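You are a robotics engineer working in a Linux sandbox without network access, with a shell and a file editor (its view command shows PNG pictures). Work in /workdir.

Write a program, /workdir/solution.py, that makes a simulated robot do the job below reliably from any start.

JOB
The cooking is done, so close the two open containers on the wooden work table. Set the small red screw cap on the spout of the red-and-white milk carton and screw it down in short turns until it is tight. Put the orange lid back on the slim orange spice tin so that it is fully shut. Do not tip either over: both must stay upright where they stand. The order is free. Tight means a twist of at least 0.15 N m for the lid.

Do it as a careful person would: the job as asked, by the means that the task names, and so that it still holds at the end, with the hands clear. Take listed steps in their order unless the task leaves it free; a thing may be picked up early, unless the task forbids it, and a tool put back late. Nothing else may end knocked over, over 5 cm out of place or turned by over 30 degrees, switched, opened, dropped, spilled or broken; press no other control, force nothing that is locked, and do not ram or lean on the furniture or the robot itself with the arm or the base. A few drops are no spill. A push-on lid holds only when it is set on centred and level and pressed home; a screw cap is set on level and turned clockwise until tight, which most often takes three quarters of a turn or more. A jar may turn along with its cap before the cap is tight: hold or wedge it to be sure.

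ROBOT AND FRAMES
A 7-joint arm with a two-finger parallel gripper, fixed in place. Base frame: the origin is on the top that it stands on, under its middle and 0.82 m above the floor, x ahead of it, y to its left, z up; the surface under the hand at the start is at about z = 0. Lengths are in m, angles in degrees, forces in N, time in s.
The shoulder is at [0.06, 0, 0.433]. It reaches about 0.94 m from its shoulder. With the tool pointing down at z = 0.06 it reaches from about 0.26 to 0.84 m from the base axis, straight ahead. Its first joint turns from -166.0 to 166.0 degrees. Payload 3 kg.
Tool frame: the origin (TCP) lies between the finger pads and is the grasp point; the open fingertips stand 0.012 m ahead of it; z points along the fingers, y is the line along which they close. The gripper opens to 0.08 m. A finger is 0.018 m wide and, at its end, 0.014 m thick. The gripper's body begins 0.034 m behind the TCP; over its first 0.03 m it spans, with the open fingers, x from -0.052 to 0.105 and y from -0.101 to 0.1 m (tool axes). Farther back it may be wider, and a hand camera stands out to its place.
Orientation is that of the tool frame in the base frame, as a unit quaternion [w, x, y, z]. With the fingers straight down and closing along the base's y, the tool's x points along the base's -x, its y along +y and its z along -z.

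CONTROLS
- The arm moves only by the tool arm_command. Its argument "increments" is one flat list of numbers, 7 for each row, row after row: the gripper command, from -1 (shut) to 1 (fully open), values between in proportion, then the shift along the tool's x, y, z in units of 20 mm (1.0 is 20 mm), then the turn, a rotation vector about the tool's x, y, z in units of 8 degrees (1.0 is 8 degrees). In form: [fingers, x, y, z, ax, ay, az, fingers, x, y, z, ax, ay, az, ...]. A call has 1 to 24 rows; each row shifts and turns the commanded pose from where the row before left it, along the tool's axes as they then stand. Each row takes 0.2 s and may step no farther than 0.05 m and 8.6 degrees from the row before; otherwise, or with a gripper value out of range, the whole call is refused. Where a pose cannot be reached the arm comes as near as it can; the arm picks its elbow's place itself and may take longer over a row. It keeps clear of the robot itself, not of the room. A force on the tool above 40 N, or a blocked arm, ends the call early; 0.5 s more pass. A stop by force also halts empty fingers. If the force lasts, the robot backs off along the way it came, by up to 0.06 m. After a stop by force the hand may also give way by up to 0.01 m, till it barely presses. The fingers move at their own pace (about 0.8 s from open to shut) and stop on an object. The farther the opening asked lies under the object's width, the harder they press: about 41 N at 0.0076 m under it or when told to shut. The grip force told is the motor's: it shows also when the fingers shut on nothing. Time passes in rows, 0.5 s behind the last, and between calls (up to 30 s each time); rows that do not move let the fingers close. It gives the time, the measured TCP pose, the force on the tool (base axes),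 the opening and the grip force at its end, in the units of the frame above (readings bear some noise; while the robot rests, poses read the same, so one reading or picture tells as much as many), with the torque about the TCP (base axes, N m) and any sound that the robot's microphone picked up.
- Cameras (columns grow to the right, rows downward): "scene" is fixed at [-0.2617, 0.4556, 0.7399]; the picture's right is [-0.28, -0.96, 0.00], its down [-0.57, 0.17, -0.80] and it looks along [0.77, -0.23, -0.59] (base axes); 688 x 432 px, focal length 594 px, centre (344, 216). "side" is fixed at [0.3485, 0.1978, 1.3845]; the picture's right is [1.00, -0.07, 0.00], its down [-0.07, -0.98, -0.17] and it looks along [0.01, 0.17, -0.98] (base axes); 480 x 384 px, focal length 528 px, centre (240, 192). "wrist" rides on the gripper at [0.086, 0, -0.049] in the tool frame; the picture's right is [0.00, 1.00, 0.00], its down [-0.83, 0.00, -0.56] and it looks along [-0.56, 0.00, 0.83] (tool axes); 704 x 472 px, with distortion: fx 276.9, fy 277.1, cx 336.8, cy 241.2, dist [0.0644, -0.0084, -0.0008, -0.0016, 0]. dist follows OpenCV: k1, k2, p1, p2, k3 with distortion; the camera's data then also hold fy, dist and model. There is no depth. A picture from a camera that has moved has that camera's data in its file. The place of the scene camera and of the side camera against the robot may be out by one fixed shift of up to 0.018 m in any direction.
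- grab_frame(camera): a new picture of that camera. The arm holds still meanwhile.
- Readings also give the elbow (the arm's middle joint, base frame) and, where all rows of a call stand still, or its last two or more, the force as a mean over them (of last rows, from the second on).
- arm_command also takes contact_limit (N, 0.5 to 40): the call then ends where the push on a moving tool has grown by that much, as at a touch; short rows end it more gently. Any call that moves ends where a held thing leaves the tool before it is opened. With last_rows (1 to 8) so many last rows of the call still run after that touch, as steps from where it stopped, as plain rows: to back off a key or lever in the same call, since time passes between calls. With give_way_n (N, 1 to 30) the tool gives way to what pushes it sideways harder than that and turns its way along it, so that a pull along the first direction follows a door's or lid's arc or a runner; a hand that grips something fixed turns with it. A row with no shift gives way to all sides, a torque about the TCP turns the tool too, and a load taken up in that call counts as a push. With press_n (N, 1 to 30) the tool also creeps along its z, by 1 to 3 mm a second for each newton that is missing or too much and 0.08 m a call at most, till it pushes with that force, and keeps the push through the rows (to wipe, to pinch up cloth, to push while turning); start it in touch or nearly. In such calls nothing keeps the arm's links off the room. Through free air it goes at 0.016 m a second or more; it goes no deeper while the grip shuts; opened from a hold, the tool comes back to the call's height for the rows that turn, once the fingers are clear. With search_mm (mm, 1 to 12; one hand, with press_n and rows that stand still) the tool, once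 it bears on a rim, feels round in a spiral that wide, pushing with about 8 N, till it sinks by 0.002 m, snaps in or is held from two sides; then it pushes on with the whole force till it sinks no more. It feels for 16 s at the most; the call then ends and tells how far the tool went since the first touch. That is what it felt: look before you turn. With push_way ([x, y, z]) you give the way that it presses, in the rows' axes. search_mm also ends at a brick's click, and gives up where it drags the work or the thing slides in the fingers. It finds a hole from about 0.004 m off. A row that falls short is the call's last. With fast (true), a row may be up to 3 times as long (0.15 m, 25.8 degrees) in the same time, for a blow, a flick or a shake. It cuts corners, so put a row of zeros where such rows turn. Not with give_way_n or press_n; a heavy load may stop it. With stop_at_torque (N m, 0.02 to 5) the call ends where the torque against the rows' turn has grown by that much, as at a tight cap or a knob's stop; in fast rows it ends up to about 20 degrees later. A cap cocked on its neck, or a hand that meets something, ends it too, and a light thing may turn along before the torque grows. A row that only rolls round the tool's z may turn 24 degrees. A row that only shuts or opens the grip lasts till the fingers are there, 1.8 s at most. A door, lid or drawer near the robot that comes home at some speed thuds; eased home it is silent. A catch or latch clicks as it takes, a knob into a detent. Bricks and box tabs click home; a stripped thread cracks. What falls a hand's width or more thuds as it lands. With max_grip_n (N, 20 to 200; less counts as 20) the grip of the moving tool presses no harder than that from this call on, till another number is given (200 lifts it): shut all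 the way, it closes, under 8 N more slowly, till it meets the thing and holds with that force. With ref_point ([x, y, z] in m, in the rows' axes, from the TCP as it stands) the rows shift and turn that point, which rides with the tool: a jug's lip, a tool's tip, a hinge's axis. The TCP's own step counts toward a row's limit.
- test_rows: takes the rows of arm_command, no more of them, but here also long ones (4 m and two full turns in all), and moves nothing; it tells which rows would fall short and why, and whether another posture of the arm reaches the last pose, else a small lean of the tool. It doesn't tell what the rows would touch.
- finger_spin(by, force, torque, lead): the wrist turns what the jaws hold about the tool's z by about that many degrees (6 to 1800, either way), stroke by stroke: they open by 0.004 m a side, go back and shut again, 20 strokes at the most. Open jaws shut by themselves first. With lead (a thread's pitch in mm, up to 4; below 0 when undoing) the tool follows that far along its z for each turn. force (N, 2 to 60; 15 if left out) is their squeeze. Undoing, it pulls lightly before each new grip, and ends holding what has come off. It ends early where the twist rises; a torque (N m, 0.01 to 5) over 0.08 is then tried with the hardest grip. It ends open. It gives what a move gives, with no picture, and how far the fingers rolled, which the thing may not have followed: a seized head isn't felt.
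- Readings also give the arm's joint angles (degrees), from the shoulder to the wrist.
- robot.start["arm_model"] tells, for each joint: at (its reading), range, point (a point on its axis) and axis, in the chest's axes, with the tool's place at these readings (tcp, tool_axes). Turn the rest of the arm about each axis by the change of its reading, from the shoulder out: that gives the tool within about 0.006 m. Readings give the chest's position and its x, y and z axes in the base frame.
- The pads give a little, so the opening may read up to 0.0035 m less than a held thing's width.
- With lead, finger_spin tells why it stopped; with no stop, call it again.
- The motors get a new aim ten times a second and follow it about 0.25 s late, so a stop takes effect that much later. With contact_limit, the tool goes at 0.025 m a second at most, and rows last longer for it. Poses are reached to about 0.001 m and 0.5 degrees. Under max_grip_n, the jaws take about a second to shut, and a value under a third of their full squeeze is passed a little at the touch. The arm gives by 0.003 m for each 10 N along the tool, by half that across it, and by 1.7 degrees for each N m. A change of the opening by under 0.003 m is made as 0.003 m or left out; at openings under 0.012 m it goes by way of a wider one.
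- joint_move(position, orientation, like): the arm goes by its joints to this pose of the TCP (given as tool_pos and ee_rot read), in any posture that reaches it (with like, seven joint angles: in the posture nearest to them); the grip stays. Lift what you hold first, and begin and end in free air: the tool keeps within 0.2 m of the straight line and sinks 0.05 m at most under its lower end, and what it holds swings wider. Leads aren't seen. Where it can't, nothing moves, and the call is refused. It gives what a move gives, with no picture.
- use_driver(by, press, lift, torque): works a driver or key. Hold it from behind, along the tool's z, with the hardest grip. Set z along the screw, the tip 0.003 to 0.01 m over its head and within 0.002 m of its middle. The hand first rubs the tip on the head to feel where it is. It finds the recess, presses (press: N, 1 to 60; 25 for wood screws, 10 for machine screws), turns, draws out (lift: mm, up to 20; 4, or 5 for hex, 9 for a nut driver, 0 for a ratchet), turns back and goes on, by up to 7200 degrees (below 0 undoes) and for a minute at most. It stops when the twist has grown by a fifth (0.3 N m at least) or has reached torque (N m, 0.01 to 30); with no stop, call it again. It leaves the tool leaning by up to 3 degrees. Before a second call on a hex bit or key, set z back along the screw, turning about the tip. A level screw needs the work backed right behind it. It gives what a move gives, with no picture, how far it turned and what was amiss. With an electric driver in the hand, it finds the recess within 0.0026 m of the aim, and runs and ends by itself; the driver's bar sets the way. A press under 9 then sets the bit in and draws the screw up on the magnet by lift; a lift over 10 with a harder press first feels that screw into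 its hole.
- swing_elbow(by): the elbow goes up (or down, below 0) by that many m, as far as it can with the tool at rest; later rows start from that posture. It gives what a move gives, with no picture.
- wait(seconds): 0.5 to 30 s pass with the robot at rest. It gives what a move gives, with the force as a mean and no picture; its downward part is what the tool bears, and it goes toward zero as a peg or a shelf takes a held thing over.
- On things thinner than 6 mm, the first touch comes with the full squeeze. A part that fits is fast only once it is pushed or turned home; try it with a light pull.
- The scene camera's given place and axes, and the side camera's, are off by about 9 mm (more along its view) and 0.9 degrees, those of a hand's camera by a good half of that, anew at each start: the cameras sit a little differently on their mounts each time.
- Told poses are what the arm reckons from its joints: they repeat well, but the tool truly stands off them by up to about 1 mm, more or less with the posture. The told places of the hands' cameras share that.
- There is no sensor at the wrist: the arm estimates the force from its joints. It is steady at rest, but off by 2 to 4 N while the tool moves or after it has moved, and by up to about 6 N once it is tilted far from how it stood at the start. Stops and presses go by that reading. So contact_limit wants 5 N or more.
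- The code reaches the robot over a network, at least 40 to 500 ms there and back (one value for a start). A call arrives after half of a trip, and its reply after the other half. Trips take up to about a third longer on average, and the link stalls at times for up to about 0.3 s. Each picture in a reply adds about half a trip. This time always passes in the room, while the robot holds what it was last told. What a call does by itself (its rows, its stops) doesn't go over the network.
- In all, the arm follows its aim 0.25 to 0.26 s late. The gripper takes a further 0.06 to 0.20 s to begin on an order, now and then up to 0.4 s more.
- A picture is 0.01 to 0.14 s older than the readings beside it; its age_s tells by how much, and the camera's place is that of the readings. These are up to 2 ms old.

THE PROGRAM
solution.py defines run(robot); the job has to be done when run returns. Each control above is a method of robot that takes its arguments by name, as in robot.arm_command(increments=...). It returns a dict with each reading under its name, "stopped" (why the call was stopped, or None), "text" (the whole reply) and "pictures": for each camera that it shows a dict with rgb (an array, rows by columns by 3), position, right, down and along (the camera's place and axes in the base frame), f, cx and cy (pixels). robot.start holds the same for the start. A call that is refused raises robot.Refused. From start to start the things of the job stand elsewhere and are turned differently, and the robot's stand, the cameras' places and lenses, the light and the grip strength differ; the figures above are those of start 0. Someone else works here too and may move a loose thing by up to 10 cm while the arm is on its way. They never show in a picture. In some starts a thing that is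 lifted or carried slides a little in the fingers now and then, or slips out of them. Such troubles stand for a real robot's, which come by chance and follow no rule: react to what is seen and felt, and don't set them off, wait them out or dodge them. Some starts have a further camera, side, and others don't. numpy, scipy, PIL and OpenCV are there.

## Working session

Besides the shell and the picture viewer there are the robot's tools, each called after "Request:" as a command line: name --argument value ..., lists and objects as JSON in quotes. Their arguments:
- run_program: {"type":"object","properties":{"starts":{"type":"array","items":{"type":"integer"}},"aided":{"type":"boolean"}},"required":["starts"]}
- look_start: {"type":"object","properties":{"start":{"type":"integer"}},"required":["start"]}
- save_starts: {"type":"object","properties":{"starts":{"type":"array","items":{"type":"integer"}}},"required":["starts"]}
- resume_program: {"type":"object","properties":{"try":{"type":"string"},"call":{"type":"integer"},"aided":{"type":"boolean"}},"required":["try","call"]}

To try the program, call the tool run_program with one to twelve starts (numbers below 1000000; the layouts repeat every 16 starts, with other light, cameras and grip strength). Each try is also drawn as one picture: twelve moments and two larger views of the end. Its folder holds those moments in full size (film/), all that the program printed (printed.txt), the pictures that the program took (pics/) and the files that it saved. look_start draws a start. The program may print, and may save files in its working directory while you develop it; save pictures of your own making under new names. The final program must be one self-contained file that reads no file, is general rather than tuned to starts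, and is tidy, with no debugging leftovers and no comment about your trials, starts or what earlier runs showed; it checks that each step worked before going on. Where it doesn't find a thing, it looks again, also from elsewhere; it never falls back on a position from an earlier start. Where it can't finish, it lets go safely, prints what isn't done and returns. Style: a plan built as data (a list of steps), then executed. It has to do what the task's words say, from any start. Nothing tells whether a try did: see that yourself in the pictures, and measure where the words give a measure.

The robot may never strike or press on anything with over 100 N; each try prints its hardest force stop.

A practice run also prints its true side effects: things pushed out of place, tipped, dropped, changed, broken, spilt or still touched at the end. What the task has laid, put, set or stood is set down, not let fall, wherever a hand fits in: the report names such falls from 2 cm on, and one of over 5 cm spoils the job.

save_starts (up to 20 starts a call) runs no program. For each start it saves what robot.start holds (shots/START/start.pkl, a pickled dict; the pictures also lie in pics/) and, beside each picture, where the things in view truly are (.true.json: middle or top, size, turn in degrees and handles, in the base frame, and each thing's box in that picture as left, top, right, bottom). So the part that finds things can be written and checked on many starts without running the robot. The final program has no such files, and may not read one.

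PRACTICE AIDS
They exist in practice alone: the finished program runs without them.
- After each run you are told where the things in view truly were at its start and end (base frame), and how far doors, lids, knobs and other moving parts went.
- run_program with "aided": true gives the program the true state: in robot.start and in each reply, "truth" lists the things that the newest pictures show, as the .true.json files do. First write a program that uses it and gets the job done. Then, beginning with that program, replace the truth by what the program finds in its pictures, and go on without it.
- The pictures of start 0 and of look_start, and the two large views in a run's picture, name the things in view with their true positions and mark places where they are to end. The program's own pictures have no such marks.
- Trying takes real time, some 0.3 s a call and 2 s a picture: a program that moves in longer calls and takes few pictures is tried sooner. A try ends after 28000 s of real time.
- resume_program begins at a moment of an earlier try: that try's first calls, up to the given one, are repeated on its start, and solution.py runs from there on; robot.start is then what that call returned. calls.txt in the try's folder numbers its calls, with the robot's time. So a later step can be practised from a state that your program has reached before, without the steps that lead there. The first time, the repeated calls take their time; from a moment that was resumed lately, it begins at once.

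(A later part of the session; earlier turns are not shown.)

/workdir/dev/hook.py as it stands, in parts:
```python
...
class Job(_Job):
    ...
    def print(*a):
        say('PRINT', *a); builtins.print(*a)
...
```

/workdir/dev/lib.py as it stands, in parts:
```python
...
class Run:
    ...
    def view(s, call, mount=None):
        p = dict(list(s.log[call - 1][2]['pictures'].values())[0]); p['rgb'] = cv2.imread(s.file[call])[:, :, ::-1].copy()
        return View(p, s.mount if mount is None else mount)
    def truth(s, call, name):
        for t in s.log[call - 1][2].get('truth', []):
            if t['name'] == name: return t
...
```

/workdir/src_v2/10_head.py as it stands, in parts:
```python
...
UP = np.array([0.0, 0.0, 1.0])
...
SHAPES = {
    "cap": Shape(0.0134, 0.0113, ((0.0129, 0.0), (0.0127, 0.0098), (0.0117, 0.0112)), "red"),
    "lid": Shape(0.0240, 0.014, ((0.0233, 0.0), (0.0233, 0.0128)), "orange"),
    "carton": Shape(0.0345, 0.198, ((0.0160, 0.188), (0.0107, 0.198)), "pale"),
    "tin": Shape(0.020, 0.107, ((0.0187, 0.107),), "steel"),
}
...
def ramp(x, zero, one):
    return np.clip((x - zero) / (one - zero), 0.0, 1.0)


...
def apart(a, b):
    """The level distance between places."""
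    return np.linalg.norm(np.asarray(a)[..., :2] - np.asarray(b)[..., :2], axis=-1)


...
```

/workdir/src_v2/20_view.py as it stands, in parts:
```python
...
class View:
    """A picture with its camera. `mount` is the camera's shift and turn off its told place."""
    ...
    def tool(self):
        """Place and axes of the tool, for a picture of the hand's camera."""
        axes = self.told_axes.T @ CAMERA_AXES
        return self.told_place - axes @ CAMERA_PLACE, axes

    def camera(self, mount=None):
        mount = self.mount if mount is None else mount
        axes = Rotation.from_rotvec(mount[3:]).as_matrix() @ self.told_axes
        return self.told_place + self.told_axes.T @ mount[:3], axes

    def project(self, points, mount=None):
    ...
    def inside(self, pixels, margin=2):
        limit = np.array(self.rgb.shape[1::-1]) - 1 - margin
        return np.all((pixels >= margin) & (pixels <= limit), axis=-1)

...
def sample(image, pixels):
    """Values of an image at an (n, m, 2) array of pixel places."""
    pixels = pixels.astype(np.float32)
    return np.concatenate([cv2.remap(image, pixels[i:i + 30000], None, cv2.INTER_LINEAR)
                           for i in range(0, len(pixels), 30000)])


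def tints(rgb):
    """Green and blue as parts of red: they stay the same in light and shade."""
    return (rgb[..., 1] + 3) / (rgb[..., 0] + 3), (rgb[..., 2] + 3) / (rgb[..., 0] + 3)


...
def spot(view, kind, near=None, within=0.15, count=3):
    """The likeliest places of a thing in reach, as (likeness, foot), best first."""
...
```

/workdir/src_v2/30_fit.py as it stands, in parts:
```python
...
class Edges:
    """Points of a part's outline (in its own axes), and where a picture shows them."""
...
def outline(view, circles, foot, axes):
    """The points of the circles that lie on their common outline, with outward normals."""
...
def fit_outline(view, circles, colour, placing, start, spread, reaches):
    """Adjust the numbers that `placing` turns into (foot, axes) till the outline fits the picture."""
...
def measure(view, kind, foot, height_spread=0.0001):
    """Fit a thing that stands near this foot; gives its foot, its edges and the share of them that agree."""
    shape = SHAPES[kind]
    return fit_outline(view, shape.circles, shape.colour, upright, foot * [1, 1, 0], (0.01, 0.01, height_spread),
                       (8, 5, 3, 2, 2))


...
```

View /workdir/v/a.png

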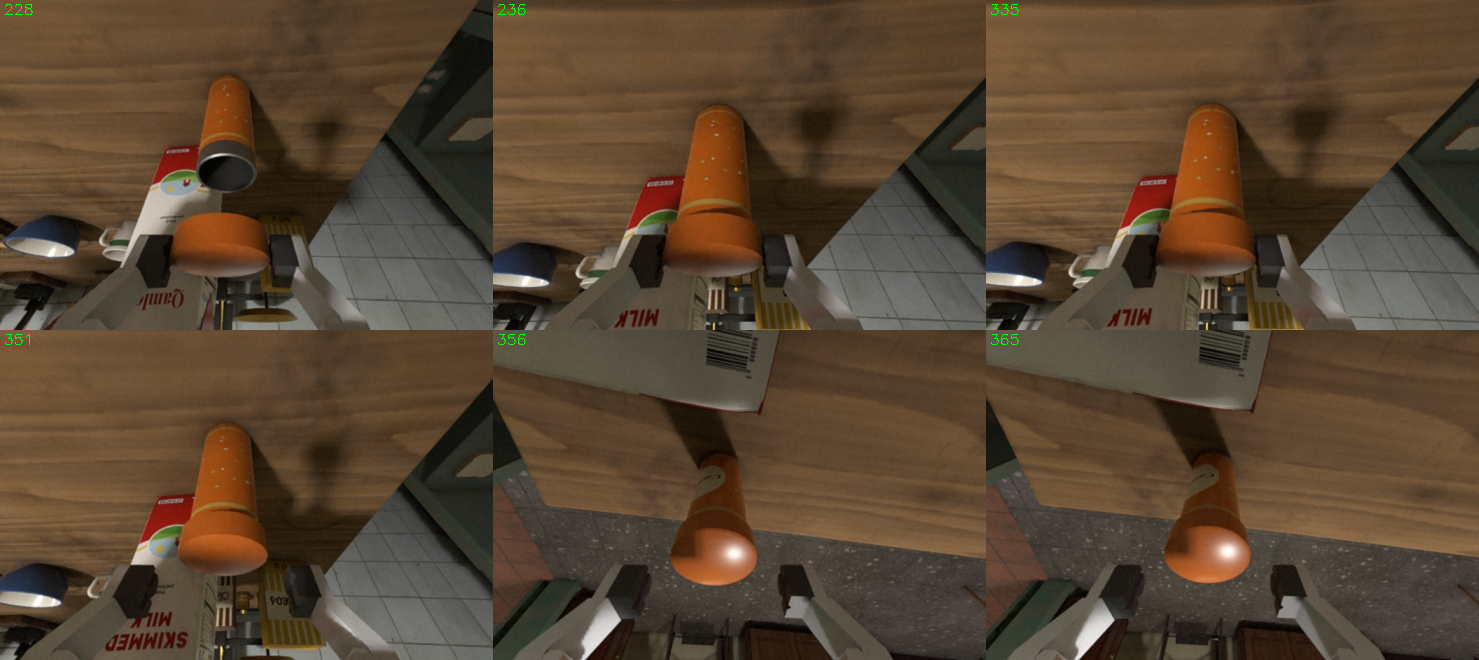

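```bash
cd /workdir && cat > dev/t_lidfit.py <<'E'
import sys; sys.path.insert(0,'/workdir/dev')
from lib import *
for name in ['020_start14','020_start0','020_start4','016_start6','019_start6','016_start5']:
    try: r=Run(name)
    except Exception as e: print(name,e); continue
    print('==',name)
    for c in r.file:
        t=r.truth(c,'cinnamon tin lid'); k=r.truth(c,'cinnamon tin')
        if not t or not k or not 0.1<t['centre'][2]<0.125: continue
        v=r.view(c)
        if v.tool()[0][2]>0.17: continue
        foot=np.r_[k['centre'][:2],0]
        out=[]
        for sp in (0.00002,0.0006):
            f,_,a=fit_outline(v,SHAPES['lid'].circles,'orange',upright,foot+0.097*UP,(sp,sp,0.003),(8,4,2,2))
            out.append('z %.4f agr %.2f dxy %s'%(f[2],a,np.round((f-foot)[:2]*1000,1)))
        print(c,'true',round(t['centre'][2]-0.007,4),'tool z',round(v.tool()[0][2],3),'w',r.log[c-2][2].get('gripper_width'),' | '.join(out))
E
python dev/t_lidfit.py
```

```text
== 020_start14
230 true 0.113 tool z 0.128 w 0.0482 z 0.0939 agr 0.17 dxy [0. 0.] | z 0.0940 agr 0.15 dxy [-0.1 -0.2]
234 true 0.105 tool z 0.12 w 0.0482 z 0.0999 agr 0.11 dxy [-0. -0.] | z 0.1002 agr 0.22 dxy [-0.5 -0. ]
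236 true 0.097 tool z 0.112 w 0.0482 z 0.0968 agr 0.17 dxy [0. 0.] | z 0.0971 agr 0.29 dxy [0.5 0.1]
241 true 0.113 tool z 0.127 w 0.0482 z 0.0940 agr 0.18 dxy [-0. -0.] | z 0.0940 agr 0.17 dxy [-0.1 -0. ]
245 true 0.105 tool z 0.119 w 0.0482 z 0.0992 agr 0.16 dxy [0. 0.] | z 0.0994 agr 0.14 dxy [-0.8 -0. ]
247 true 0.097 tool z 0.112 w 0.0482 z 0.0975 agr 0.20 dxy [0. 0.] | z 0.0975 agr 0.23 dxy [ 0.6 -0. ]
252 true 0.112 tool z 0.127 w 0.0482 z 0.0959 agr 0.00 dxy [-0. -0.] | z 0.0971 agr 0.10 dxy [-0.4 -0.3]
256 true 0.105 tool z 0.12 w 0.0482 z 0.0999 agr 0.16 dxy [-0. -0.] | z 0.1000 agr 0.23 dxy [-0.4 -0.2]
258 true 0.097 tool z 0.112 w 0.0482 z 0.0970 agr 0.22 dxy [0. 0.] | z 0.0971 agr 0.24 dxy [-0.4  0.9]
263 true 0.113 tool z 0.127 w 0.0482 z 0.0951 agr 0.00 dxy [0. 0.] | z 0.0962 agr 0.00 dxy [0.7 0.4]
265 true 0.113 tool z 0.128 w 0.0482 z 0.0947 agr 0.00 dxy [0. 0.] | z 0.0959 agr 0.00 dxy [0.1 1.1]
269 true 0.105 tool z 0.12 w 0.0482 z 0.0987 agr 0.13 dxy [-0. -0.] | z 0.0993 agr 0.12 dxy [0.6 0.6]
271 true 0.097 tool z 0.112 w 0.0482 z 0.0956 agr 0.20 dxy [ 0. -0.] | z 0.0963 agr 0.22 dxy [0.7 0.3]
276 true 0.113 tool z 0.128 w 0.0482 z 0.0942 agr 0.15 dxy [-0.  0.] | z 0.0941 agr 0.15 dxy [0.2 0.1]
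280 true 0.105 tool z 0.12 w 0.0482 z 0.1001 agr 0.23 dxy [-0.  0.] | z 0.1000 agr 0.20 dxy [-0.7 -0.5]
282 true 0.097 tool z 0.112 w 0.0482 z 0.0964 agr 0.12 dxy [0. 0.] | z 0.0970 agr 0.28 dxy [ 0.7 -0.1]
284 true 0.108 tool z 0.122 w 0.0482 z 0.0983 agr 0.08 dxy [0. 0.] | z 0.0984 agr 0.08 dxy [0.2 0.4]
318 true 0.113 tool z 0.128 w 0.0482 z 0.0941 agr 0.16 dxy [-0. -0.] | z 0.0939 agr 0.16 dxy [-0.2 -0.3]
322 true 0.105 tool z 0.12 w 0.0482 z 0.0991 agr 0.08 dxy [0. 0.] | z 0.0996 agr 0.17 dxy [-0.7 -0.5]
324 true 0.097 tool z 0.112 w 0.0482 z 0.0971 agr 0.23 dxy [-0. -0.] | z 0.0969 agr 0.26 dxy [-0.1 -0.3]
329 true 0.113 tool z 0.128 w 0.0482 z 0.0939 agr 0.15 dxy [-0. -0.] | z 0.0940 agr 0.15 dxy [-0.  0.]
333 true 0.105 tool z 0.12 w 0.0482 z 0.1005 agr 0.22 dxy [-0. -0.] | z 0.0996 agr 0.13 dxy [-0.5 -0.1]
335 true 0.097 tool z 0.112 w 0.0482 z 0.0962 agr 0.21 dxy [-0. -0.] | z 0.0973 agr 0.27 dxy [1.3 0.2]
338 true 0.097 tool z 0.112 w 0.0482 z 0.0960 agr 0.21 dxy [-0. -0.] | z 0.0968 agr 0.27 dxy [1.2 0.2]
340 true 0.097 tool z 0.112 w 0.0482 z 0.0960 agr 0.16 dxy [0. 0.] | z 0.0967 agr 0.16 dxy [0.4 0.6]
342 true 0.096 tool z 0.111 w 0.0482 z 0.0952 agr 0.22 dxy [-0. -0.] | z 0.0962 agr 0.26 dxy [1.  0.2]
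344 true 0.096 tool z 0.111 w 0.0482 z 0.0964 agr 0.20 dxy [0. 0.] | z 0.0964 agr 0.32 dxy [0.5 0.1]
346 true 0.096 tool z 0.111 w 0.0482 z 0.0964 agr 0.21 dxy [0. 0.] | z 0.0963 agr 0.32 dxy [0.7 0. ]
348 true 0.096 tool z 0.111 w 0.0482 z 0.0958 agr 0.16 dxy [-0. -0.] | z 0.0966 agr 0.27 dxy [0.7 0.6]
351 true 0.096 tool z 0.127 w 0.0661 z 0.0951 agr 0.25 dxy [ 0. -0.] | z 0.0950 agr 0.42 dxy [-0.4 -0.5]
352 true 0.096 tool z 0.127 w None z 0.0950 agr 0.25 dxy [0. 0.] | z 0.0951 agr 0.25 dxy [0.2 0. ]
356 true 0.096 tool z 0.128 w 0.0661 z 0.0952 agr 0.82 dxy [-0. -0.] | z 0.0951 agr 0.82 dxy [-0.2  0.1]
358 true 0.096 tool z 0.113 w 0.0661 z 0.0953 agr 0.59 dxy [-0. -0.] | z 0.0951 agr 0.72 dxy [-0.3  0. ]
362 true 0.096 tool z 0.113 w 0.0477 z 0.0953 agr 0.49 dxy [-0. -0.] | z 0.0951 agr 0.68 dxy [-0.4 -0.2]
365 true 0.096 tool z 0.129 w 0.0656 z 0.0955 agr 0.74 dxy [-0. -0.] | z 0.0954 agr 0.82 dxy [-0.2 -0. ]
366 true 0.096 tool z 0.13 w None z 0.0953 agr 0.65 dxy [-0. -0.] | z 0.0951 agr 0.80 dxy [-0.4 -0.1]
== 020_start0
248 true 0.114 tool z 0.131 w 0.0471 z 0.0954 agr 0.00 dxy [-0. -0.] | z 0.0957 agr 0.00 dxy [-0.1 -0.5]
252 true 0.105 tool z 0.122 w 0.0471 z 0.0968 agr 0.00 dxy [ 0. -0.] | z 0.0971 agr 0.00 dxy [ 0.  -0.6]
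254 true 0.097 tool z 0.114 w 0.0471 z 0.0972 agr 0.30 dxy [-0. -0.] | z 0.0976 agr 0.47 dxy [-1.1 -0.9]
257 true 0.097 tool z 0.114 w 0.0471 z 0.0975 agr 0.27 dxy [-0. -0.] | z 0.0976 agr 0.47 dxy [-1.3 -1.1]
259 true 0.097 tool z 0.114 w 0.0471 z 0.0971 agr 0.30 dxy [-0. -0.] | z 0.0976 agr 0.48 dxy [-0.8 -0.9]
261 true 0.097 tool z 0.114 w 0.0471 z 0.0971 agr 0.29 dxy [-0. -0.] | z 0.0975 agr 0.40 dxy [-0.9 -0.7]
263 true 0.096 tool z 0.113 w 0.0471 z 0.0967 agr 0.27 dxy [-0. -0.] | z 0.0968 agr 0.39 dxy [-0.8 -0.2]
265 true 0.096 tool z 0.113 w 0.0471 z 0.0967 agr 0.38 dxy [ 0. -0.] | z 0.0968 agr 0.39 dxy [-0.2 -0.5]
267 true 0.096 tool z 0.113 w 0.0471 z 0.0967 agr 0.37 dxy [-0.  0.] | z 0.0967 agr 0.36 dxy [-0.4 -0.4]
269 true 0.096 tool z 0.113 w 0.0471 z 0.0968 agr 0.28 dxy [-0.  0.] | z 0.0969 agr 0.42 dxy [-1.2 -0.3]
272 true 0.096 tool z 0.128 w 0.0661 z 0.0963 agr 0.37 dxy [-0.  0.] | z 0.0959 agr 0.38 dxy [-0.4  0.5]
273 true 0.096 tool z 0.128 w None z 0.0964 agr 0.41 dxy [-0. -0.] | z 0.0961 agr 0.40 dxy [-0.6  0.5]
== 020_start4
208 true 0.113 tool z 0.127 w 0.0486 z 0.0957 agr 0.17 dxy [ 0. -0.] | z 0.0956 agr 0.17 dxy [0.  0.1]
210 true 0.113 tool z 0.126 w 0.0486 z 0.0955 agr 0.16 dxy [ 0. -0.] | z 0.0955 agr 0.18 dxy [0.4 0. ]
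212 true 0.113 tool z 0.126 w 0.0486 z 0.0953 agr 0.15 dxy [ 0. -0.] | z 0.0953 agr 0.18 dxy [0.3 0. ]
216 true 0.105 tool z 0.118 w 0.0486 z 0.0948 agr 0.16 dxy [ 0. -0.] | z 0.0947 agr 0.21 dxy [ 0.6 -0.1]
218 true 0.097 tool z 0.11 w 0.0486 z 0.0980 agr 0.28 dxy [ 0. -0.] | z 0.0980 agr 0.40 dxy [ 0.6 -0.3]
219 true 0.097 tool z 0.11 w None z 0.0980 agr 0.26 dxy [ 0. -0.] | z 0.0980 agr 0.41 dxy [ 0.6 -0.3]
222 true 0.097 tool z 0.11 w 0.0486 z 0.0977 agr 0.17 dxy [ 0. -0.] | z 0.0977 agr 0.39 dxy [ 0.9 -0.8]
224 true 0.097 tool z 0.11 w 0.0486 z 0.0978 agr 0.29 dxy [ 0. -0.] | z 0.0977 agr 0.38 dxy [ 0.5 -0. ]
226 true 0.096 tool z 0.109 w 0.0486 z 0.0964 agr 0.29 dxy [ 0. -0.] | z 0.0964 agr 0.46 dxy [ 0.5 -0.3]
228 true 0.096 tool z 0.109 w 0.0486 z 0.0963 agr 0.41 dxy [-0.  0.] | z 0.0963 agr 0.40 dxy [-0.3 -0.2]
230 true 0.096 tool z 0.109 w 0.0486 z 0.0966 agr 0.38 dxy [ 0. -0.] | z 0.0966 agr 0.48 dxy [0.3 0.2]
232 true 0.096 tool z 0.109 w 0.0486 z 0.0966 agr 0.39 dxy [ 0. -0.] | z 0.0965 agr 0.46 dxy [0.3 0.3]
235 true 0.096 tool z 0.126 w 0.0655 z 0.0966 agr 0.58 dxy [-0.  0.] | z 0.0962 agr 0.76 dxy [-0.1  0.6]
236 true 0.096 tool z 0.126 w None z 0.0966 agr 0.55 dxy [-0.  0.] | z 0.0963 agr 0.75 dxy [-0.1  0.5]
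== 016_start6
313 true 0.112 tool z 0.125 w 0.0486 z 0.0960 agr 0.15 dxy [-0.  0.] | z 0.0961 agr 0.18 dxy [-0.3  0.6]
315 true 0.112 tool z 0.125 w 0.0486 z 0.0960 agr 0.14 dxy [-0.  0.] | z 0.0962 agr 0.18 dxy [-0.3  0.4]
317 true 0.112 tool z 0.125 w 0.0486 z 0.0955 agr 0.20 dxy [-0.  0.] | z 0.0956 agr 0.20 dxy [-0.  0.]
319 true 0.112 tool z 0.125 w 0.0486 z 0.0957 agr 0.16 dxy [-0.  0.] | z 0.0958 agr 0.20 dxy [-0.2  0.3]
321 true 0.097 tool z 0.111 w 0.0486 z 0.0983 agr 0.33 dxy [-0.  0.] | z 0.0977 agr 0.48 dxy [0.4 1.1]
323 true 0.097 tool z 0.111 w 0.0486 z 0.0983 agr 0.45 dxy [-0.  0.] | z 0.0979 agr 0.45 dxy [0.4 0.7]
325 true 0.097 tool z 0.111 w 0.0486 z 0.0981 agr 0.42 dxy [-0.  0.] | z 0.0979 agr 0.46 dxy [0.2 0.4]
327 true 0.097 tool z 0.11 w 0.0486 z 0.0981 agr 0.47 dxy [0. 0.] | z 0.0975 agr 0.48 dxy [1.  1.1]
329 true 0.096 tool z 0.11 w 0.0486 z 0.0971 agr 0.45 dxy [0. 0.] | z 0.0968 agr 0.49 dxy [0.5 0.5]
331 true 0.096 tool z 0.11 w 0.0486 z 0.0971 agr 0.46 dxy [0. 0.] | z 0.0967 agr 0.53 dxy [0.6 0.7]
333 true 0.096 tool z 0.11 w 0.0486 z 0.0971 agr 0.45 dxy [-0.  0.] | z 0.0968 agr 0.48 dxy [0.2 0.6]
335 true 0.096 tool z 0.11 w 0.0486 z 0.0968 agr 0.37 dxy [-0.  0.] | z 0.0966 agr 0.48 dxy [-0.1  0.4]
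338 true 0.096 tool z 0.122 w 0.0656 z 0.0970 agr 0.57 dxy [-0.  0.] | z 0.0964 agr 0.71 dxy [0.7 0.7]
339 true 0.096 tool z 0.122 w None z 0.0968 agr 0.52 dxy [-0.  0.] | z 0.0963 agr 0.67 dxy [0.6 0.8]
== 019_start6
4 true 0.111 tool z 0.124 w 0.0486 z 0.0960 agr 0.20 dxy [-0.  0.] | z 0.0958 agr 0.18 dxy [-0.2  0.4]
6 true 0.102 tool z 0.115 w 0.0486 z 0.0950 agr 0.14 dxy [ 0. -0.] | z 0.0952 agr 0.15 dxy [-0.  -0.5]
10 true 0.11 tool z 0.124 w 0.0486 z 0.0959 agr 0.15 dxy [-0. -0.] | z 0.0957 agr 0.16 dxy [0.  0.3]
12 true 0.101 tool z 0.114 w 0.0486 z 0.0951 agr 0.15 dxy [-0.  0.] | z 0.0952 agr 0.17 dxy [ 0.1 -0.8]
16 true 0.11 tool z 0.124 w 0.0486 z 0.0956 agr 0.14 dxy [ 0. -0.] | z 0.0958 agr 0.20 dxy [-0.5  0.9]
18 true 0.11 tool z 0.124 w 0.0486 z 0.0957 agr 0.15 dxy [ 0. -0.] | z 0.0959 agr 0.18 dxy [-0.5  0.8]
20 true 0.11 tool z 0.123 w 0.0486 z 0.0954 agr 0.20 dxy [-0. -0.] | z 0.0957 agr 0.20 dxy [-0.2 -0.4]
22 true 0.11 tool z 0.124 w 0.0486 z 0.0954 agr 0.15 dxy [-0.  0.] | z 0.0958 agr 0.20 dxy [-0.5  0.2]
24 true 0.102 tool z 0.115 w 0.0486 z 0.0952 agr 0.13 dxy [-0.  0.] | z 0.0953 agr 0.17 dxy [ 0.1 -0.6]
28 true 0.11 tool z 0.123 w 0.0486 z 0.0953 agr 0.16 dxy [-0. -0.] | z 0.0954 agr 0.14 dxy [-0.4  0.8]
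30 true 0.109 tool z 0.123 w 0.0486 z 0.0954 agr 0.13 dxy [0. 0.] | z 0.0955 agr 0.16 dxy [-0.2  0.4]
32 true 0.1 tool z 0.114 w 0.0486 z 0.0950 agr 0.17 dxy [ 0. -0.] | z 0.0966 agr 0.15 dxy [-0.3 -1.5]
36 true 0.11 tool z 0.124 w 0.0486 z 0.0955 agr 0.15 dxy [-0. -0.] | z 0.0955 agr 0.18 dxy [ 0.2 -0.5]
38 true 0.101 tool z 0.115 w 0.0486 z 0.0951 agr 0.16 dxy [ 0. -0.] | z 0.0960 agr 0.13 dxy [-1.3  0.8]
42 true 0.111 tool z 0.124 w 0.0486 z 0.0956 agr 0.17 dxy [ 0. -0.] | z 0.0955 agr 0.17 dxy [-0.1  0.2]
44 true 0.102 tool z 0.116 w 0.0486 z 0.0952 agr 0.16 dxy [ 0. -0.] | z 0.0956 agr 0.20 dxy [-0.1 -0.7]
48 true 0.11 tool z 0.123 w 0.0486 z 0.0953 agr 0.16 dxy [-0.  0.] | z 0.0958 agr 0.20 dxy [-0.5  0.2]
50 true 0.1 tool z 0.114 w 0.0486 z 0.0949 agr 0.12 dxy [ 0. -0.] | z 0.0964 agr 0.11 dxy [-0.  -0.4]
54 true 0.11 tool z 0.124 w 0.0486 z 0.0958 agr 0.15 dxy [ 0. -0.] | z 0.0959 agr 0.15 dxy [ 0.  -0.2]
56 true 0.101 tool z 0.114 w 0.0486 z 0.0950 agr 0.17 dxy [-0. -0.] | z 0.0954 agr 0.20 dxy [-0.1 -0.9]
60 true 0.11 tool z 0.123 w 0.0486 z 0.0958 agr 0.15 dxy [-0. -0.] | z 0.0958 agr 0.18 dxy [ 0.3 -0.6]
62 true 0.11 tool z 0.123 w 0.0486 z 0.0958 agr 0.16 dxy [-0. -0.] | z 0.0958 agr 0.18 dxy [ 0.2 -0.5]
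64 true 0.109 tool z 0.123 w 0.0486 z 0.0958 agr 0.16 dxy [-0. -0.] | z 0.0955 agr 0.17 dxy [ 0.5 -0.7]
66 true 0.11 tool z 0.123 w 0.0486 z 0.0957 agr 0.15 dxy [ 0. -0.] | z 0.0955 agr 0.20 dxy [ 0.4 -0.8]
68 true 0.1 tool z 0.114 w 0.0486 z 0.0951 agr 0.16 dxy [-0.  0.] | z 0.0956 agr 0.18 dxy [-0.7  0.3]
72 true 0.114 tool z 0.127 w 0.0486 z 0.0946 agr 0.17 dxy [ 0. -0.] | z 0.0946 agr 0.17 dxy [ 0. -0.]
74 true 0.105 tool z 0.119 w 0.0486 z 0.0955 agr 0.14 dxy [-0.  0.] | z 0.0956 agr 0.13 dxy [ 0.2 -1.1]
76 true 0.101 tool z 0.115 w 0.0486 z 0.0951 agr 0.14 dxy [ 0. -0.] | z 0.0975 agr 0.00 dxy [-1.  -0.6]
80 true 0.114 tool z 0.127 w 0.0486 z 0.0949 agr 0.16 dxy [-0.  0.] | z 0.0951 agr 0.18 dxy [-0.4  0.4]
82 true 0.113 tool z 0.126 w 0.0486 z 0.0950 agr 0.18 dxy [0. 0.] | z 0.0950 agr 0.17 dxy [-0.   0.2]
84 true 0.112 tool z 0.126 w 0.0486 z 0.0951 agr 0.17 dxy [ 0. -0.] | z 0.0950 agr 0.18 dxy [ 0.1 -0. ]
86 true 0.105 tool z 0.119 w 0.0486 z 0.0956 agr 0.17 dxy [-0.  0.] | z 0.0958 agr 0.15 dxy [-0.2 -0. ]
88 true 0.1 tool z 0.114 w 0.0486 z 0.0950 agr 0.17 dxy [-0.  0.] | z 0.0954 agr 0.14 dxy [-0.3  0.1]
92 true 0.113 tool z 0.127 w 0.0486 z 0.0945 agr 0.18 dxy [ 0. -0.] | z 0.0945 agr 0.18 dxy [ 0. -0.]
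94 true 0.104 tool z 0.118 w 0.0486 z 0.0950 agr 0.14 dxy [-0.  0.] | z 0.0952 agr 0.14 dxy [ 0.2 -1. ]
96 true 0.101 tool z 0.114 w 0.0486 z 0.0975 agr 0.00 dxy [ 0. -0.] | z 0.0991 agr 0.15 dxy [0.1 0. ]
100 true 0.113 tool z 0.126 w 0.0486 z 0.0949 agr 0.18 dxy [-0.  0.] | z 0.0948 agr 0.17 dxy [0.1 0.1]
102 true 0.104 tool z 0.118 w 0.0486 z 0.0954 agr 0.13 dxy [ 0. -0.] | z 0.0956 agr 0.18 dxy [ 0.  -0.6]
104 true 0.1 tool z 0.114 w 0.0486 z 0.0952 agr 0.15 dxy [ 0. -0.] | z 0.0964 agr 0.12 dxy [-0.2 -1.6]
108 true 0.114 tool z 0.127 w 0.0478 z 0.0949 agr 0.17 dxy [ 0. -0.] | z 0.0949 agr 0.17 dxy [ 0.2 -0.4]
110 true 0.105 tool z 0.118 w 0.0478 z 0.0951 agr 0.16 dxy [-0. -0.] | z 0.0953 agr 0.18 dxy [-0.4  0.3]
112 true 0.1 tool z 0.114 w 0.0478 z 0.0951 agr 0.12 dxy [0. 0.] | z 0.0963 agr 0.11 dxy [-0.5  0.2]
116 true 0.112 tool z 0.126 w 0.0478 z 0.0950 agr 0.17 dxy [ 0. -0.] | z 0.0950 agr 0.18 dxy [ 0.1 -0.1]
118 true 0.105 tool z 0.119 w 0.0478 z 0.0957 agr 0.16 dxy [ 0. -0.] | z 0.0957 agr 0.18 dxy [ 0.1 -0.2]
120 true 0.1 tool z 0.113 w 0.0478 z 0.0955 agr 0.16 dxy [-0.  0.] | z 0.0960 agr 0.17 dxy [-0.3 -0.5]
124 true 0.113 tool z 0.127 w 0.0478 z 0.0947 agr 0.17 dxy [-0. -0.] | z 0.0948 agr 0.20 dxy [ 0.1 -0.3]
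126 true 0.105 tool z 0.119 w 0.0478 z 0.0952 agr 0.14 dxy [-0.  0.] | z 0.0956 agr 0.15 dxy [ 0.  -1.2]
128 true 0.1 tool z 0.114 w 0.0478 z 0.0949 agr 0.15 dxy [ 0. -0.] | z 0.0975 agr 0.11 dxy [-0.3 -0.2]
132 true 0.113 tool z 0.126 w 0.0478 z 0.0949 agr 0.14 dxy [-0.  0.] | z 0.0948 agr 0.16 dxy [-0.1  0.1]
134 true 0.113 tool z 0.126 w 0.0478 z 0.0946 agr 0.17 dxy [ 0. -0.] | z 0.0944 agr 0.16 dxy [ 0.3 -0.6]
136 true 0.104 tool z 0.118 w 0.0478 z 0.0955 agr 0.14 dxy [ 0. -0.] | z 0.0955 agr 0.17 dxy [ 0.1 -0.2]
138 true 0.1 tool z 0.114 w 0.0478 z 0.0951 agr 0.23 dxy [-0. -0.] | z 0.0954 agr 0.26 dxy [-0.4 -0.1]
142 true 0.114 tool z 0.127 w 0.0478 z 0.0949 agr 0.18 dxy [ 0. -0.] | z 0.0950 agr 0.18 dxy [ 0.  -0.3]
144 true 0.113 tool z 0.127 w 0.0478 z 0.0948 agr 0.17 dxy [ 0. -0.] | z 0.0947 agr 0.17 dxy [ 0.1 -0.3]
146 true 0.105 tool z 0.119 w 0.0478 z 0.0954 agr 0.20 dxy [-0.  0.] | z 0.0955 agr 0.21 dxy [-0.1 -0. ]
148 true 0.1 tool z 0.114 w 0.0478 z 0.0952 agr 0.16 dxy [-0.  0.] | z 0.0955 agr 0.17 dxy [-0.4  0.3]
== 016_start5
```

```bash
cd /workdir && grep -n "" runs/020_start5/dbg.txt | sed -n '/find the tin/,$p' | cut -c1-200 | head -60
```

```text
103:[165] STEP find the tin 142.1
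104:[171]    recognise tin 0.85 [0.6023 0.4877 0.    ] 0.84 err [ 0.3 -0.3]
105:[171]    recognise lid 0.74 [ 0.4529  0.4824 -0.    ] 0.65 err [-0.1  1.4]
106:[171] STEP pick up the lid 147.1
107:[177]    recognise tin 1.0 [0.6022 0.4861 0.    ] 0.91 err [ 0.2 -1.9]
108:[177]    recognise lid 0.9 [ 0.4617  0.4767 -0.    ] 0.46 err [ 8.7 -4.3]
109:[177]    recognise tin 0.99 [0.6015 0.4858 0.    ] 0.91 err [-0.5 -2.2]
110:[177]    recognise lid 0.89 [ 0.4614  0.4767 -0.    ] 0.53 err [ 8.4 -4.3]
111:[177]    recognise tin 1.0 [0.6014 0.4856 0.    ] 0.84 err [-0.6 -2.4]
112:[177]    recognise lid 0.94 [0.4593 0.4763 0.    ] 0.49 err [ 6.3 -4.7]
113:[177]    recognise lid 0.44 [ 0.6927  0.3962 -0.    ] 0.23 err [239.7 -84.8]
114:[177]   look for lid from [  0.3285   0.35     0.42    46.808  -10.    ]
115:[179]    recognise tin 0.99 [0.6024 0.4848 0.    ] 0.38 err [ 0.4 -3.2]
116:[179]    recognise tin 0.44 [0.6482 0.5057 0.    ] 0.19 err [46.2 17.7]
117:[179]    recognise lid 0.96 [0.4533 0.4779 0.    ] 0.8 err [ 0.3 -3.1]
118:[185]    recognise tin 1.0 [0.602  0.4855 0.    ] 0.86 err [-0.  -2.5]
119:[185]    recognise lid 0.94 [0.459  0.4763 0.    ] 0.37 err [ 6.  -4.7]
120:[185]    recognise lid 0.54 [0.8821 0.3309 0.    ] 0.4 err [ 429.1 -150.1]
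121:[185]    recognise tin 0.99 [0.6017 0.4856 0.    ] 0.94 err [-0.3 -2.4]
122:[185]    recognise lid 0.93 [ 0.4601  0.4762 -0.    ] 0.49 err [ 7.1 -4.8]
123:[185]    recognise lid 0.51 [0.8761 0.3394 0.    ] 0.27 err [ 423.1 -141.6]
124:[185]    recognise tin 0.97 [0.6008 0.4853 0.    ] 0.58 err [-1.2 -2.7]
125:[185]    recognise lid 0.97 [ 0.4585  0.4764 -0.    ] 0.54 err [ 5.5 -4.6]
126:[185]    recognise lid 0.6 [ 0.8663  0.3369 -0.    ] 0.0 err [ 413.3 -144.1]
127:[185]   look for lid from [  0.3303   0.3483   0.42    46.5141 -10.    ]
128:[187]    recognise tin 0.99 [0.6025 0.485  0.    ] 0.48 err [ 0.5 -3. ]
129:[187]    recognise tin 0.4 [ 0.6413  0.4984 -0.    ] 0.16 err [39.3 10.4]
130:[187]    recognise lid 0.98 [ 0.4535  0.4782 -0.    ] 0.8 err [ 0.5 -2.8]
131:[193]    recognise tin 1.0 [0.6015 0.4856 0.    ] 0.66 err [-0.5 -2.4]
132:[193]    recognise lid 0.95 [0.4588 0.4759 0.    ] 0.37 err [ 5.8 -5.1]
133:[193]    recognise lid 0.5 [0.8453 0.288  0.    ] 0.34 err [ 392.3 -193. ]
134:[193]    recognise tin 1.0 [0.6016 0.4859 0.    ] 0.89 err [-0.4 -2.1]
135:[193]    recognise lid 0.92 [ 0.4596  0.4758 -0.    ] 0.45 err [ 6.6 -5.2]
136:[193]    recognise lid 0.46 [ 0.8777  0.3295 -0.    ] 0.32 err [ 424.7 -151.5]
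137:[193]    recognise tin 1.0 [0.601  0.4854 0.    ] 0.9 err [-1.  -2.6]
138:[193]    recognise lid 0.96 [0.4579 0.4766 0.    ] 0.46 err [ 4.9 -4.4]
139:[193]    recognise lid 0.49 [ 0.8824  0.3322 -0.    ] 0.41 err [ 429.4 -148.8]
140:[193]   look for lid from [  0.3303   0.3483   0.42    46.5165 -10.    ]
141:[195]    recognise tin 1.0 [0.6024 0.4848 0.    ] 0.47 err [ 0.4 -3.2]
142:[195]    recognise tin 0.48 [ 0.6392  0.4969 -0.    ] 0.16 err [37.2  8.9]
143:[195]    recognise lid 0.98 [0.4535 0.4781 0.    ] 0.82 err [ 0.5 -2.9]
144:[201]    recognise tin 0.99 [0.602  0.4855 0.    ] 0.99 err [-0.  -2.5]
145:[201]    recognise lid 0.92 [0.4595 0.4755 0.    ] 0.46 err [ 6.5 -5.5]
146:[201]    recognise lid 0.5 [ 0.8828  0.3314 -0.    ] 0.36 err [ 429.8 -149.6]
147:[201]    recognise tin 1.0 [0.6016 0.4857 0.    ] 0.98 err [-0.4 -2.3]
148:[201]    recognise lid 0.91 [ 0.46    0.4761 -0.    ] 0.49 err [ 7.  -4.9]
149:[201]    recognise lid 0.49 [0.8768 0.3404 0.    ] 0.28 err [ 423.8 -140.6]
150:[201]    recognise tin 0.95 [0.601  0.4853 0.    ] 0.59 err [-1.  -2.7]
151:[201]    recognise lid 0.93 [0.4586 0.4765 0.    ] 0.55 err [ 5.6 -4.5]
152:[201]    recognise lid 0.5 [0.8817 0.3309 0.    ] 0.23 err [ 428.7 -150.1]
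153:[201] PRINT Could not pick up the lid: the lid does not show from above where it seemed to be
154:[202] STEP pick up the lid 169.5
155:[202]   look for lid from [  0.3303   0.3483   0.42    46.5139 -10.    ]
156:[204]    recognise tin 0.99 [0.6019 0.4845 0.    ] 0.46 err [-0.1 -3.5]
157:[204]    recognise tin 0.43 [0.6487 0.5042 0.    ] 0.2 err [46.7 16.2]
158:[204]    recognise lid 0.98 [0.4532 0.4779 0.    ] 0.84 err [ 0.2 -3.1]
159:[210]    recognise tin 0.99 [0.6017 0.4857 0.    ] 0.66 err [-0.3 -2.3]
160:[210]    recognise lid 0.96 [0.4593 0.476  0.    ] 0.48 err [ 6.3 -5. ]
161:[210]    recognise lid 0.54 [ 0.8462  0.2881 -0.    ] 0.35 err [ 393.2 -192.9]
162:[210]    recognise tin 1.0 [0.6015 0.4855 0.    ] 0.94 err [-0.5 -2.5]
```

```bash
cd /workdir && cat > /tmp/t.py <<'E'
import sys; sys.path.insert(0,'/workdir/dev')
from lib import *
r=Run('020_start5')
print([c for c in r.file if 165<c<202])
ims=[]
for c in (171,173,175,177,179):
    v=r.view(c); t=r.truth(c,'cinnamon tin lid'); foot=np.r_[t['centre'][:2],0]
    px=v.project(foot+0.007*UP).astype(int)
    im=v.rgb[px[1]-45:px[1]+45,px[0]-45:px[0]+45,::-1]
    im=cv2.resize(im,None,fx=4,fy=4,interpolation=cv2.INTER_CUBIC)
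    for score,g in spot(v,'lid',foot,0.03,1):
        f,e,a=measure(v,'lid',g); print(c,score,(g-foot)*1000,(f-foot)*1000,a, v.tool()[0])
        for p in e.pixels: cv2.circle(im,tuple(((p-px+45+0.5)*4).astype(int)),1,(0,255,0),-1)
    for p in outline(v,SHAPES['lid'].circles,foot,np.eye(3))[1]: cv2.circle(im,tuple(((p-px+45+0.5)*4).astype(int)),1,(255,0,0),-1)
    ims.append(im)
cv2.imwrite('/workdir/v/a.png',np.hstack(ims))
E
python /tmp/t.py
```

```text
[167, 169, 171, 173, 175, 177, 179, 181, 183, 185, 187, 189, 191, 193, 195, 197, 199, 201]
171 0.7448088526725769 [ 3.4183 -0.4407  0.    ] [-0.0765  1.4496 -0.0027] 0.6521739130434783 [0.6219 0.4623 0.2999]
173 0.9351520538330078 [ 4.1817 -1.54    0.    ] [ 6.3434 -4.6659  0.0007] 0.4945054945054945 [0.4361 0.5047 0.3001]
175 0.8918893337249756 [ 4.1929 -1.5048  0.    ] [ 8.4071 -4.2637 -0.0031] 0.532608695652174 [0.4765 0.4984 0.2998]
177 0.9008678793907166 [ 4.6458 -1.4855  0.    ] [ 8.6565 -4.292  -0.0039] 0.45652173913043476 [0.469  0.4604 0.3006]
179 0.9554392695426941 [ 2.6004 -4.1963  0.    ] [ 0.3036 -3.0814  0.0011] 0.8043478260869565 [0.3287 0.3495 0.4199]
```

View /workdir/v/a.png

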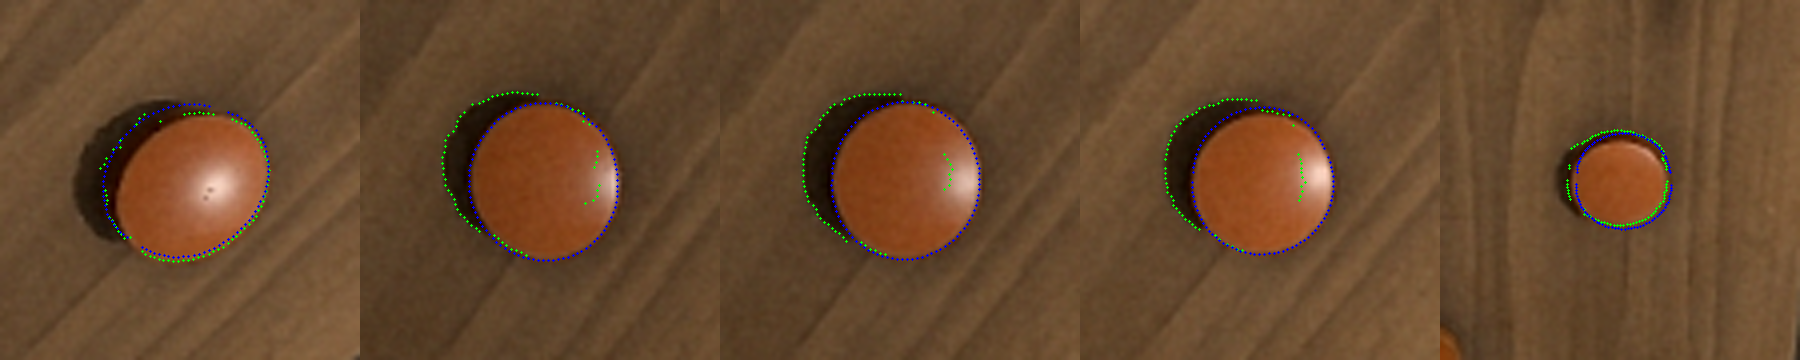

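```bash
cd /workdir && cat > dev/t_edge.py <<'E'
import sys; sys.path.insert(0,'/workdir/dev')
import lib
from lib import *
import json
def load():
    out=[]
    for d in sorted(glob.glob('/workdir/runs/*')):
        if not os.path.exists(d+'/log.pkl') or 'resume' in d: continue
        try: r=Run(d)
        except Exception as e: continue
        if r.mount is None: continue
        n=0
        for c in r.file:
            for kind,name in (('lid','cinnamon tin lid'),('cap','lid')):
                t=r.truth(c,name)
                if not t or t['centre'][2]>0.01 or t.get('tilt',0)>5: continue
                v=r.view(c); foot=np.r_[t['centre'][:2],0]
                if not v.inside(v.project(foot),40) or np.linalg.norm(v.camera()[0]-foot)>0.55: continue
                if d.endswith('020_start5') and c>215: continue
                out.append((os.path.basename(d),c,kind,v,foot))
    return out
def shots():
    out=[]
    for d in sorted(glob.glob('/workdir/shots/*/')):
        st=pickle.load(open(d+'start.pkl','rb'))
        tr=json.load(open(glob.glob(d+'pics/*wrist*.true.json')[0]))
        tr=tr if isinstance(tr,list) else tr.get('things',tr)
        v=View(st['pictures']['wrist'])
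        for t in tr:
            for kind,name in (('lid','cinnamon tin lid'),('cap','lid')):
                if t['name']==name:
                    foot=np.r_[t['centre'][:2],0]
                    if v.inside(v.project(foot),40): out.append((d.split('/')[-2],0,kind,v,foot))
    return out
if __name__=='__main__':
    A=load(); B=shots(); print(len(A),len(B))
    res=[]
    for n,c,kind,v,foot in A+B:
        g=spot(v,kind,foot,0.03,1)
        if g and g[0][0]>0.4: res.append((n,c,kind,v,foot,g[0]))
    pickle.dump([(n,c,k,dict(v.__dict__),f,g) for n,c,k,v,f,g in res],open('/tmp/edge.pkl','wb')); print(len(res))
E
time python dev/t_edge.py; nproc
```

```text
855 49
825
2
real	0m32.840s
user	0m23.673s
sys	0m7.321s
```

```bash
cd /workdir && cat > dev/t_edge2.py <<'E'
import sys; sys.path.insert(0,'/workdir/dev')
import lib
from lib import *
data=[]
for n,c,k,d,f,g in pickle.load(open('/tmp/edge.pkl','rb')):
    v=View.__new__(View); v.__dict__.update(d); data.append((n,c,k,v,f,g))
def make(K,mode):
  def trace(view, image, colour, points, pixels, normals, reach):
    steps = np.arange(-reach - 3.0, reach + 3.01, 0.25)
    profile = sample(image, pixels[:, None] + steps[None, :, None] * normals[:, None])
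    def shifted(by): return profile[:, 12 + by:len(steps) - 12 + by]
    weights = {"red": (1.0, 0.0), "pale": (-1.0, 0.0), "orange": (1.0, 0.5)}[colour]
    wide, narrow = (np.tensordot(weights, np.subtract(tints(shifted(k)), tints(shifted(-k))), 1) for k in (8, 3))
    strength = (np.linalg.norm(shifted(3) - shifted(-3), axis=2) * ramp(wide, 0.04, 0.14) * ramp(narrow / np.maximum(wide, 0.04), 0.1, 0.3))
    opp=(shifted(-3)-shifted(3))@np.array([1,-K,0]); oppw=(shifted(-8)-shifted(8))@np.array([1,-K,0])
    if mode=='opp': strength=opp
    if mode=='gate': strength=np.linalg.norm(shifted(3) - shifted(-3), axis=2)*ramp(oppw,3,15)*ramp(opp,1,6)
    if mode=='both': strength=strength*ramp(oppw,3,15)
    if mode=='sum': strength=strength*ramp(oppw,3,15)*0.5+np.maximum(opp,0)
    best = np.clip(strength.argmax(1), 1, strength.shape[1] - 2)
    before, peak, after = (strength[np.arange(len(best)), best + k] for k in (-1, 0, 1))
    found = (peak > 2.5) & (peak >= np.maximum(before, after)) & view.inside(pixels, reach + 3)
    offset = steps[12 + best] + 0.125 * (after - before) / np.maximum(2 * peak - before - after, 1e-6)
    return Edges(view, points[found], (pixels + offset[:, None] * normals)[found], normals[found], len(points))
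  return trace
if __name__=='__main__':
  for kind in ('lid','cap'):
    D=[d for d in data if d[2]==kind]
    for K,mode in ((1.35,'old'),(1.35,'opp'),(1.2,'opp'),(1.35,'gate'),(1.35,'both'),(1.35,'sum')):
        lib.trace=make(K,mode); R=[]
        for n,c,k,v,f,g in D:
            p,_,a=measure(v,k,g[1],0.0001 if c else 0.005)
            R.append((c>0,np.linalg.norm(v.camera()[0]-f),apart(p,f)*1000 if c else 0,a))
        R=np.array(R); far=R[:,1]>0.22
        s='%s %-5s %.2f '%(kind,mode,K)
        for nm,m in (('far',far&(R[:,0]>0)),('near',~far),('shots',R[:,0]==0)):
            s+='| %s n%d err50/90/max %.1f %.1f %.1f agr min/5/50 %.2f %.2f %.2f'%(nm,m.sum(),*np.percentile(R[m,2],[50,90,100]),*np.percentile(R[m,3],[0,5,50]))
        print(s)
E
time python dev/t_edge2.py
```

```text
lid old   1.35 | far n634 err50/90/max 3.7 10.4 11.8 agr min/5/50 0.24 0.46 0.82| near n27 err50/90/max 1.1 2.7 6.3 agr min/5/50 0.08 0.16 0.71| shots n20 err50/90/max 0.0 0.0 0.0 agr min/5/50 0.60 0.71 0.81
lid opp   1.35 | far n634 err50/90/max 3.3 4.0 6.2 agr min/5/50 0.45 0.70 0.88| near n27 err50/90/max 1.0 1.5 14.5 agr min/5/50 0.11 0.41 0.73| shots n20 err50/90/max 0.0 0.0 0.0 agr min/5/50 0.82 0.83 0.92
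lid opp   1.20 | far n634 err50/90/max 3.3 3.9 6.0 agr min/5/50 0.49 0.73 0.91| near n27 err50/90/max 1.0 3.9 21.4 agr min/5/50 0.00 0.00 0.71| shots n20 err50/90/max 0.0 0.0 0.0 agr min/5/50 0.74 0.80 0.91
lid gate  1.35 | far n634 err50/90/max 3.4 4.0 6.2 agr min/5/50 0.45 0.61 0.85| near n27 err50/90/max 1.1 6.6 10.0 agr min/5/50 0.00 0.00 0.71| shots n20 err50/90/max 0.0 0.0 0.0 agr min/5/50 0.55 0.57 0.72
lid both  1.35 | far n634 err50/90/max 3.5 4.0 6.2 agr min/5/50 0.40 0.68 0.84| near n27 err50/90/max 1.0 6.9 11.8 agr min/5/50 0.00 0.00 0.67| shots n20 err50/90/max 0.0 0.0 0.0 agr min/5/50 0.60 0.71 0.82
lid sum   1.35 | far n634 err50/90/max 3.5 4.0 6.3 agr min/5/50 0.46 0.70 0.85| near n27 err50/90/max 1.0 2.5 15.1 agr min/5/50 0.00 0.12 0.68| shots n20 err50/90/max 0.0 0.0 0.0 agr min/5/50 0.71 0.74 0.86
cap old   1.35 | far n80 err50/90/max 1.4 2.7 4.9 agr min/5/50 0.47 0.56 0.83| near n37 err50/90/max 1.2 2.2 3.4 agr min/5/50 0.23 0.49 0.80| shots n27 err50/90/max 0.0 0.0 0.0 agr min/5/50 0.64 0.68 0.93
cap opp   1.35 | far n80 err50/90/max 1.3 2.5 4.9 agr min/5/50 0.29 0.62 0.90| near n37 err50/90/max 1.1 1.7 2.4 agr min/5/50 0.35 0.47 0.88| shots n27 err50/90/max 0.0 0.0 0.0 agr min/5/50 0.73 0.92 1.00
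cap opp   1.20 | far n80 err50/90/max 1.3 2.7 4.9 agr min/5/50 0.36 0.60 0.89| near n37 err50/90/max 1.1 1.6 2.3 agr min/5/50 0.34 0.49 0.87| shots n27 err50/90/max 0.0 0.0 0.0 agr min/5/50 0.70 0.83 1.00
cap gate  1.35 | far n80 err50/90/max 2.4 4.0 4.8 agr min/5/50 0.34 0.45 0.59| near n37 err50/90/max 1.2 1.9 6.9 agr min/5/50 0.31 0.48 0.78| shots n27 err50/90/max 0.0 0.0 0.0 agr min/5/50 0.50 0.56 0.88
cap both  1.35 | far n80 err50/90/max 1.4 2.7 4.9 agr min/5/50 0.42 0.58 0.84| near n37 err50/90/max 1.2 1.8 2.3 agr min/5/50 0.35 0.57 0.78| shots n27 err50/90/max 0.0 0.0 0.0 agr min/5/50 0.64 0.69 0.93
cap sum   1.35 | far n80 err50/90/max 1.4 2.6 5.0 agr min/5/50 0.48 0.63 0.91| near n37 err50/90/max 1.2 1.8 2.3 agr min/5/50 0.39 0.60 0.85| shots n27 err50/90/max 0.0 0.0 0.0 agr min/5/50 0.78 0.85 1.00
real	1m11.411s
user	1m1.420s
sys	0m9.944s
```

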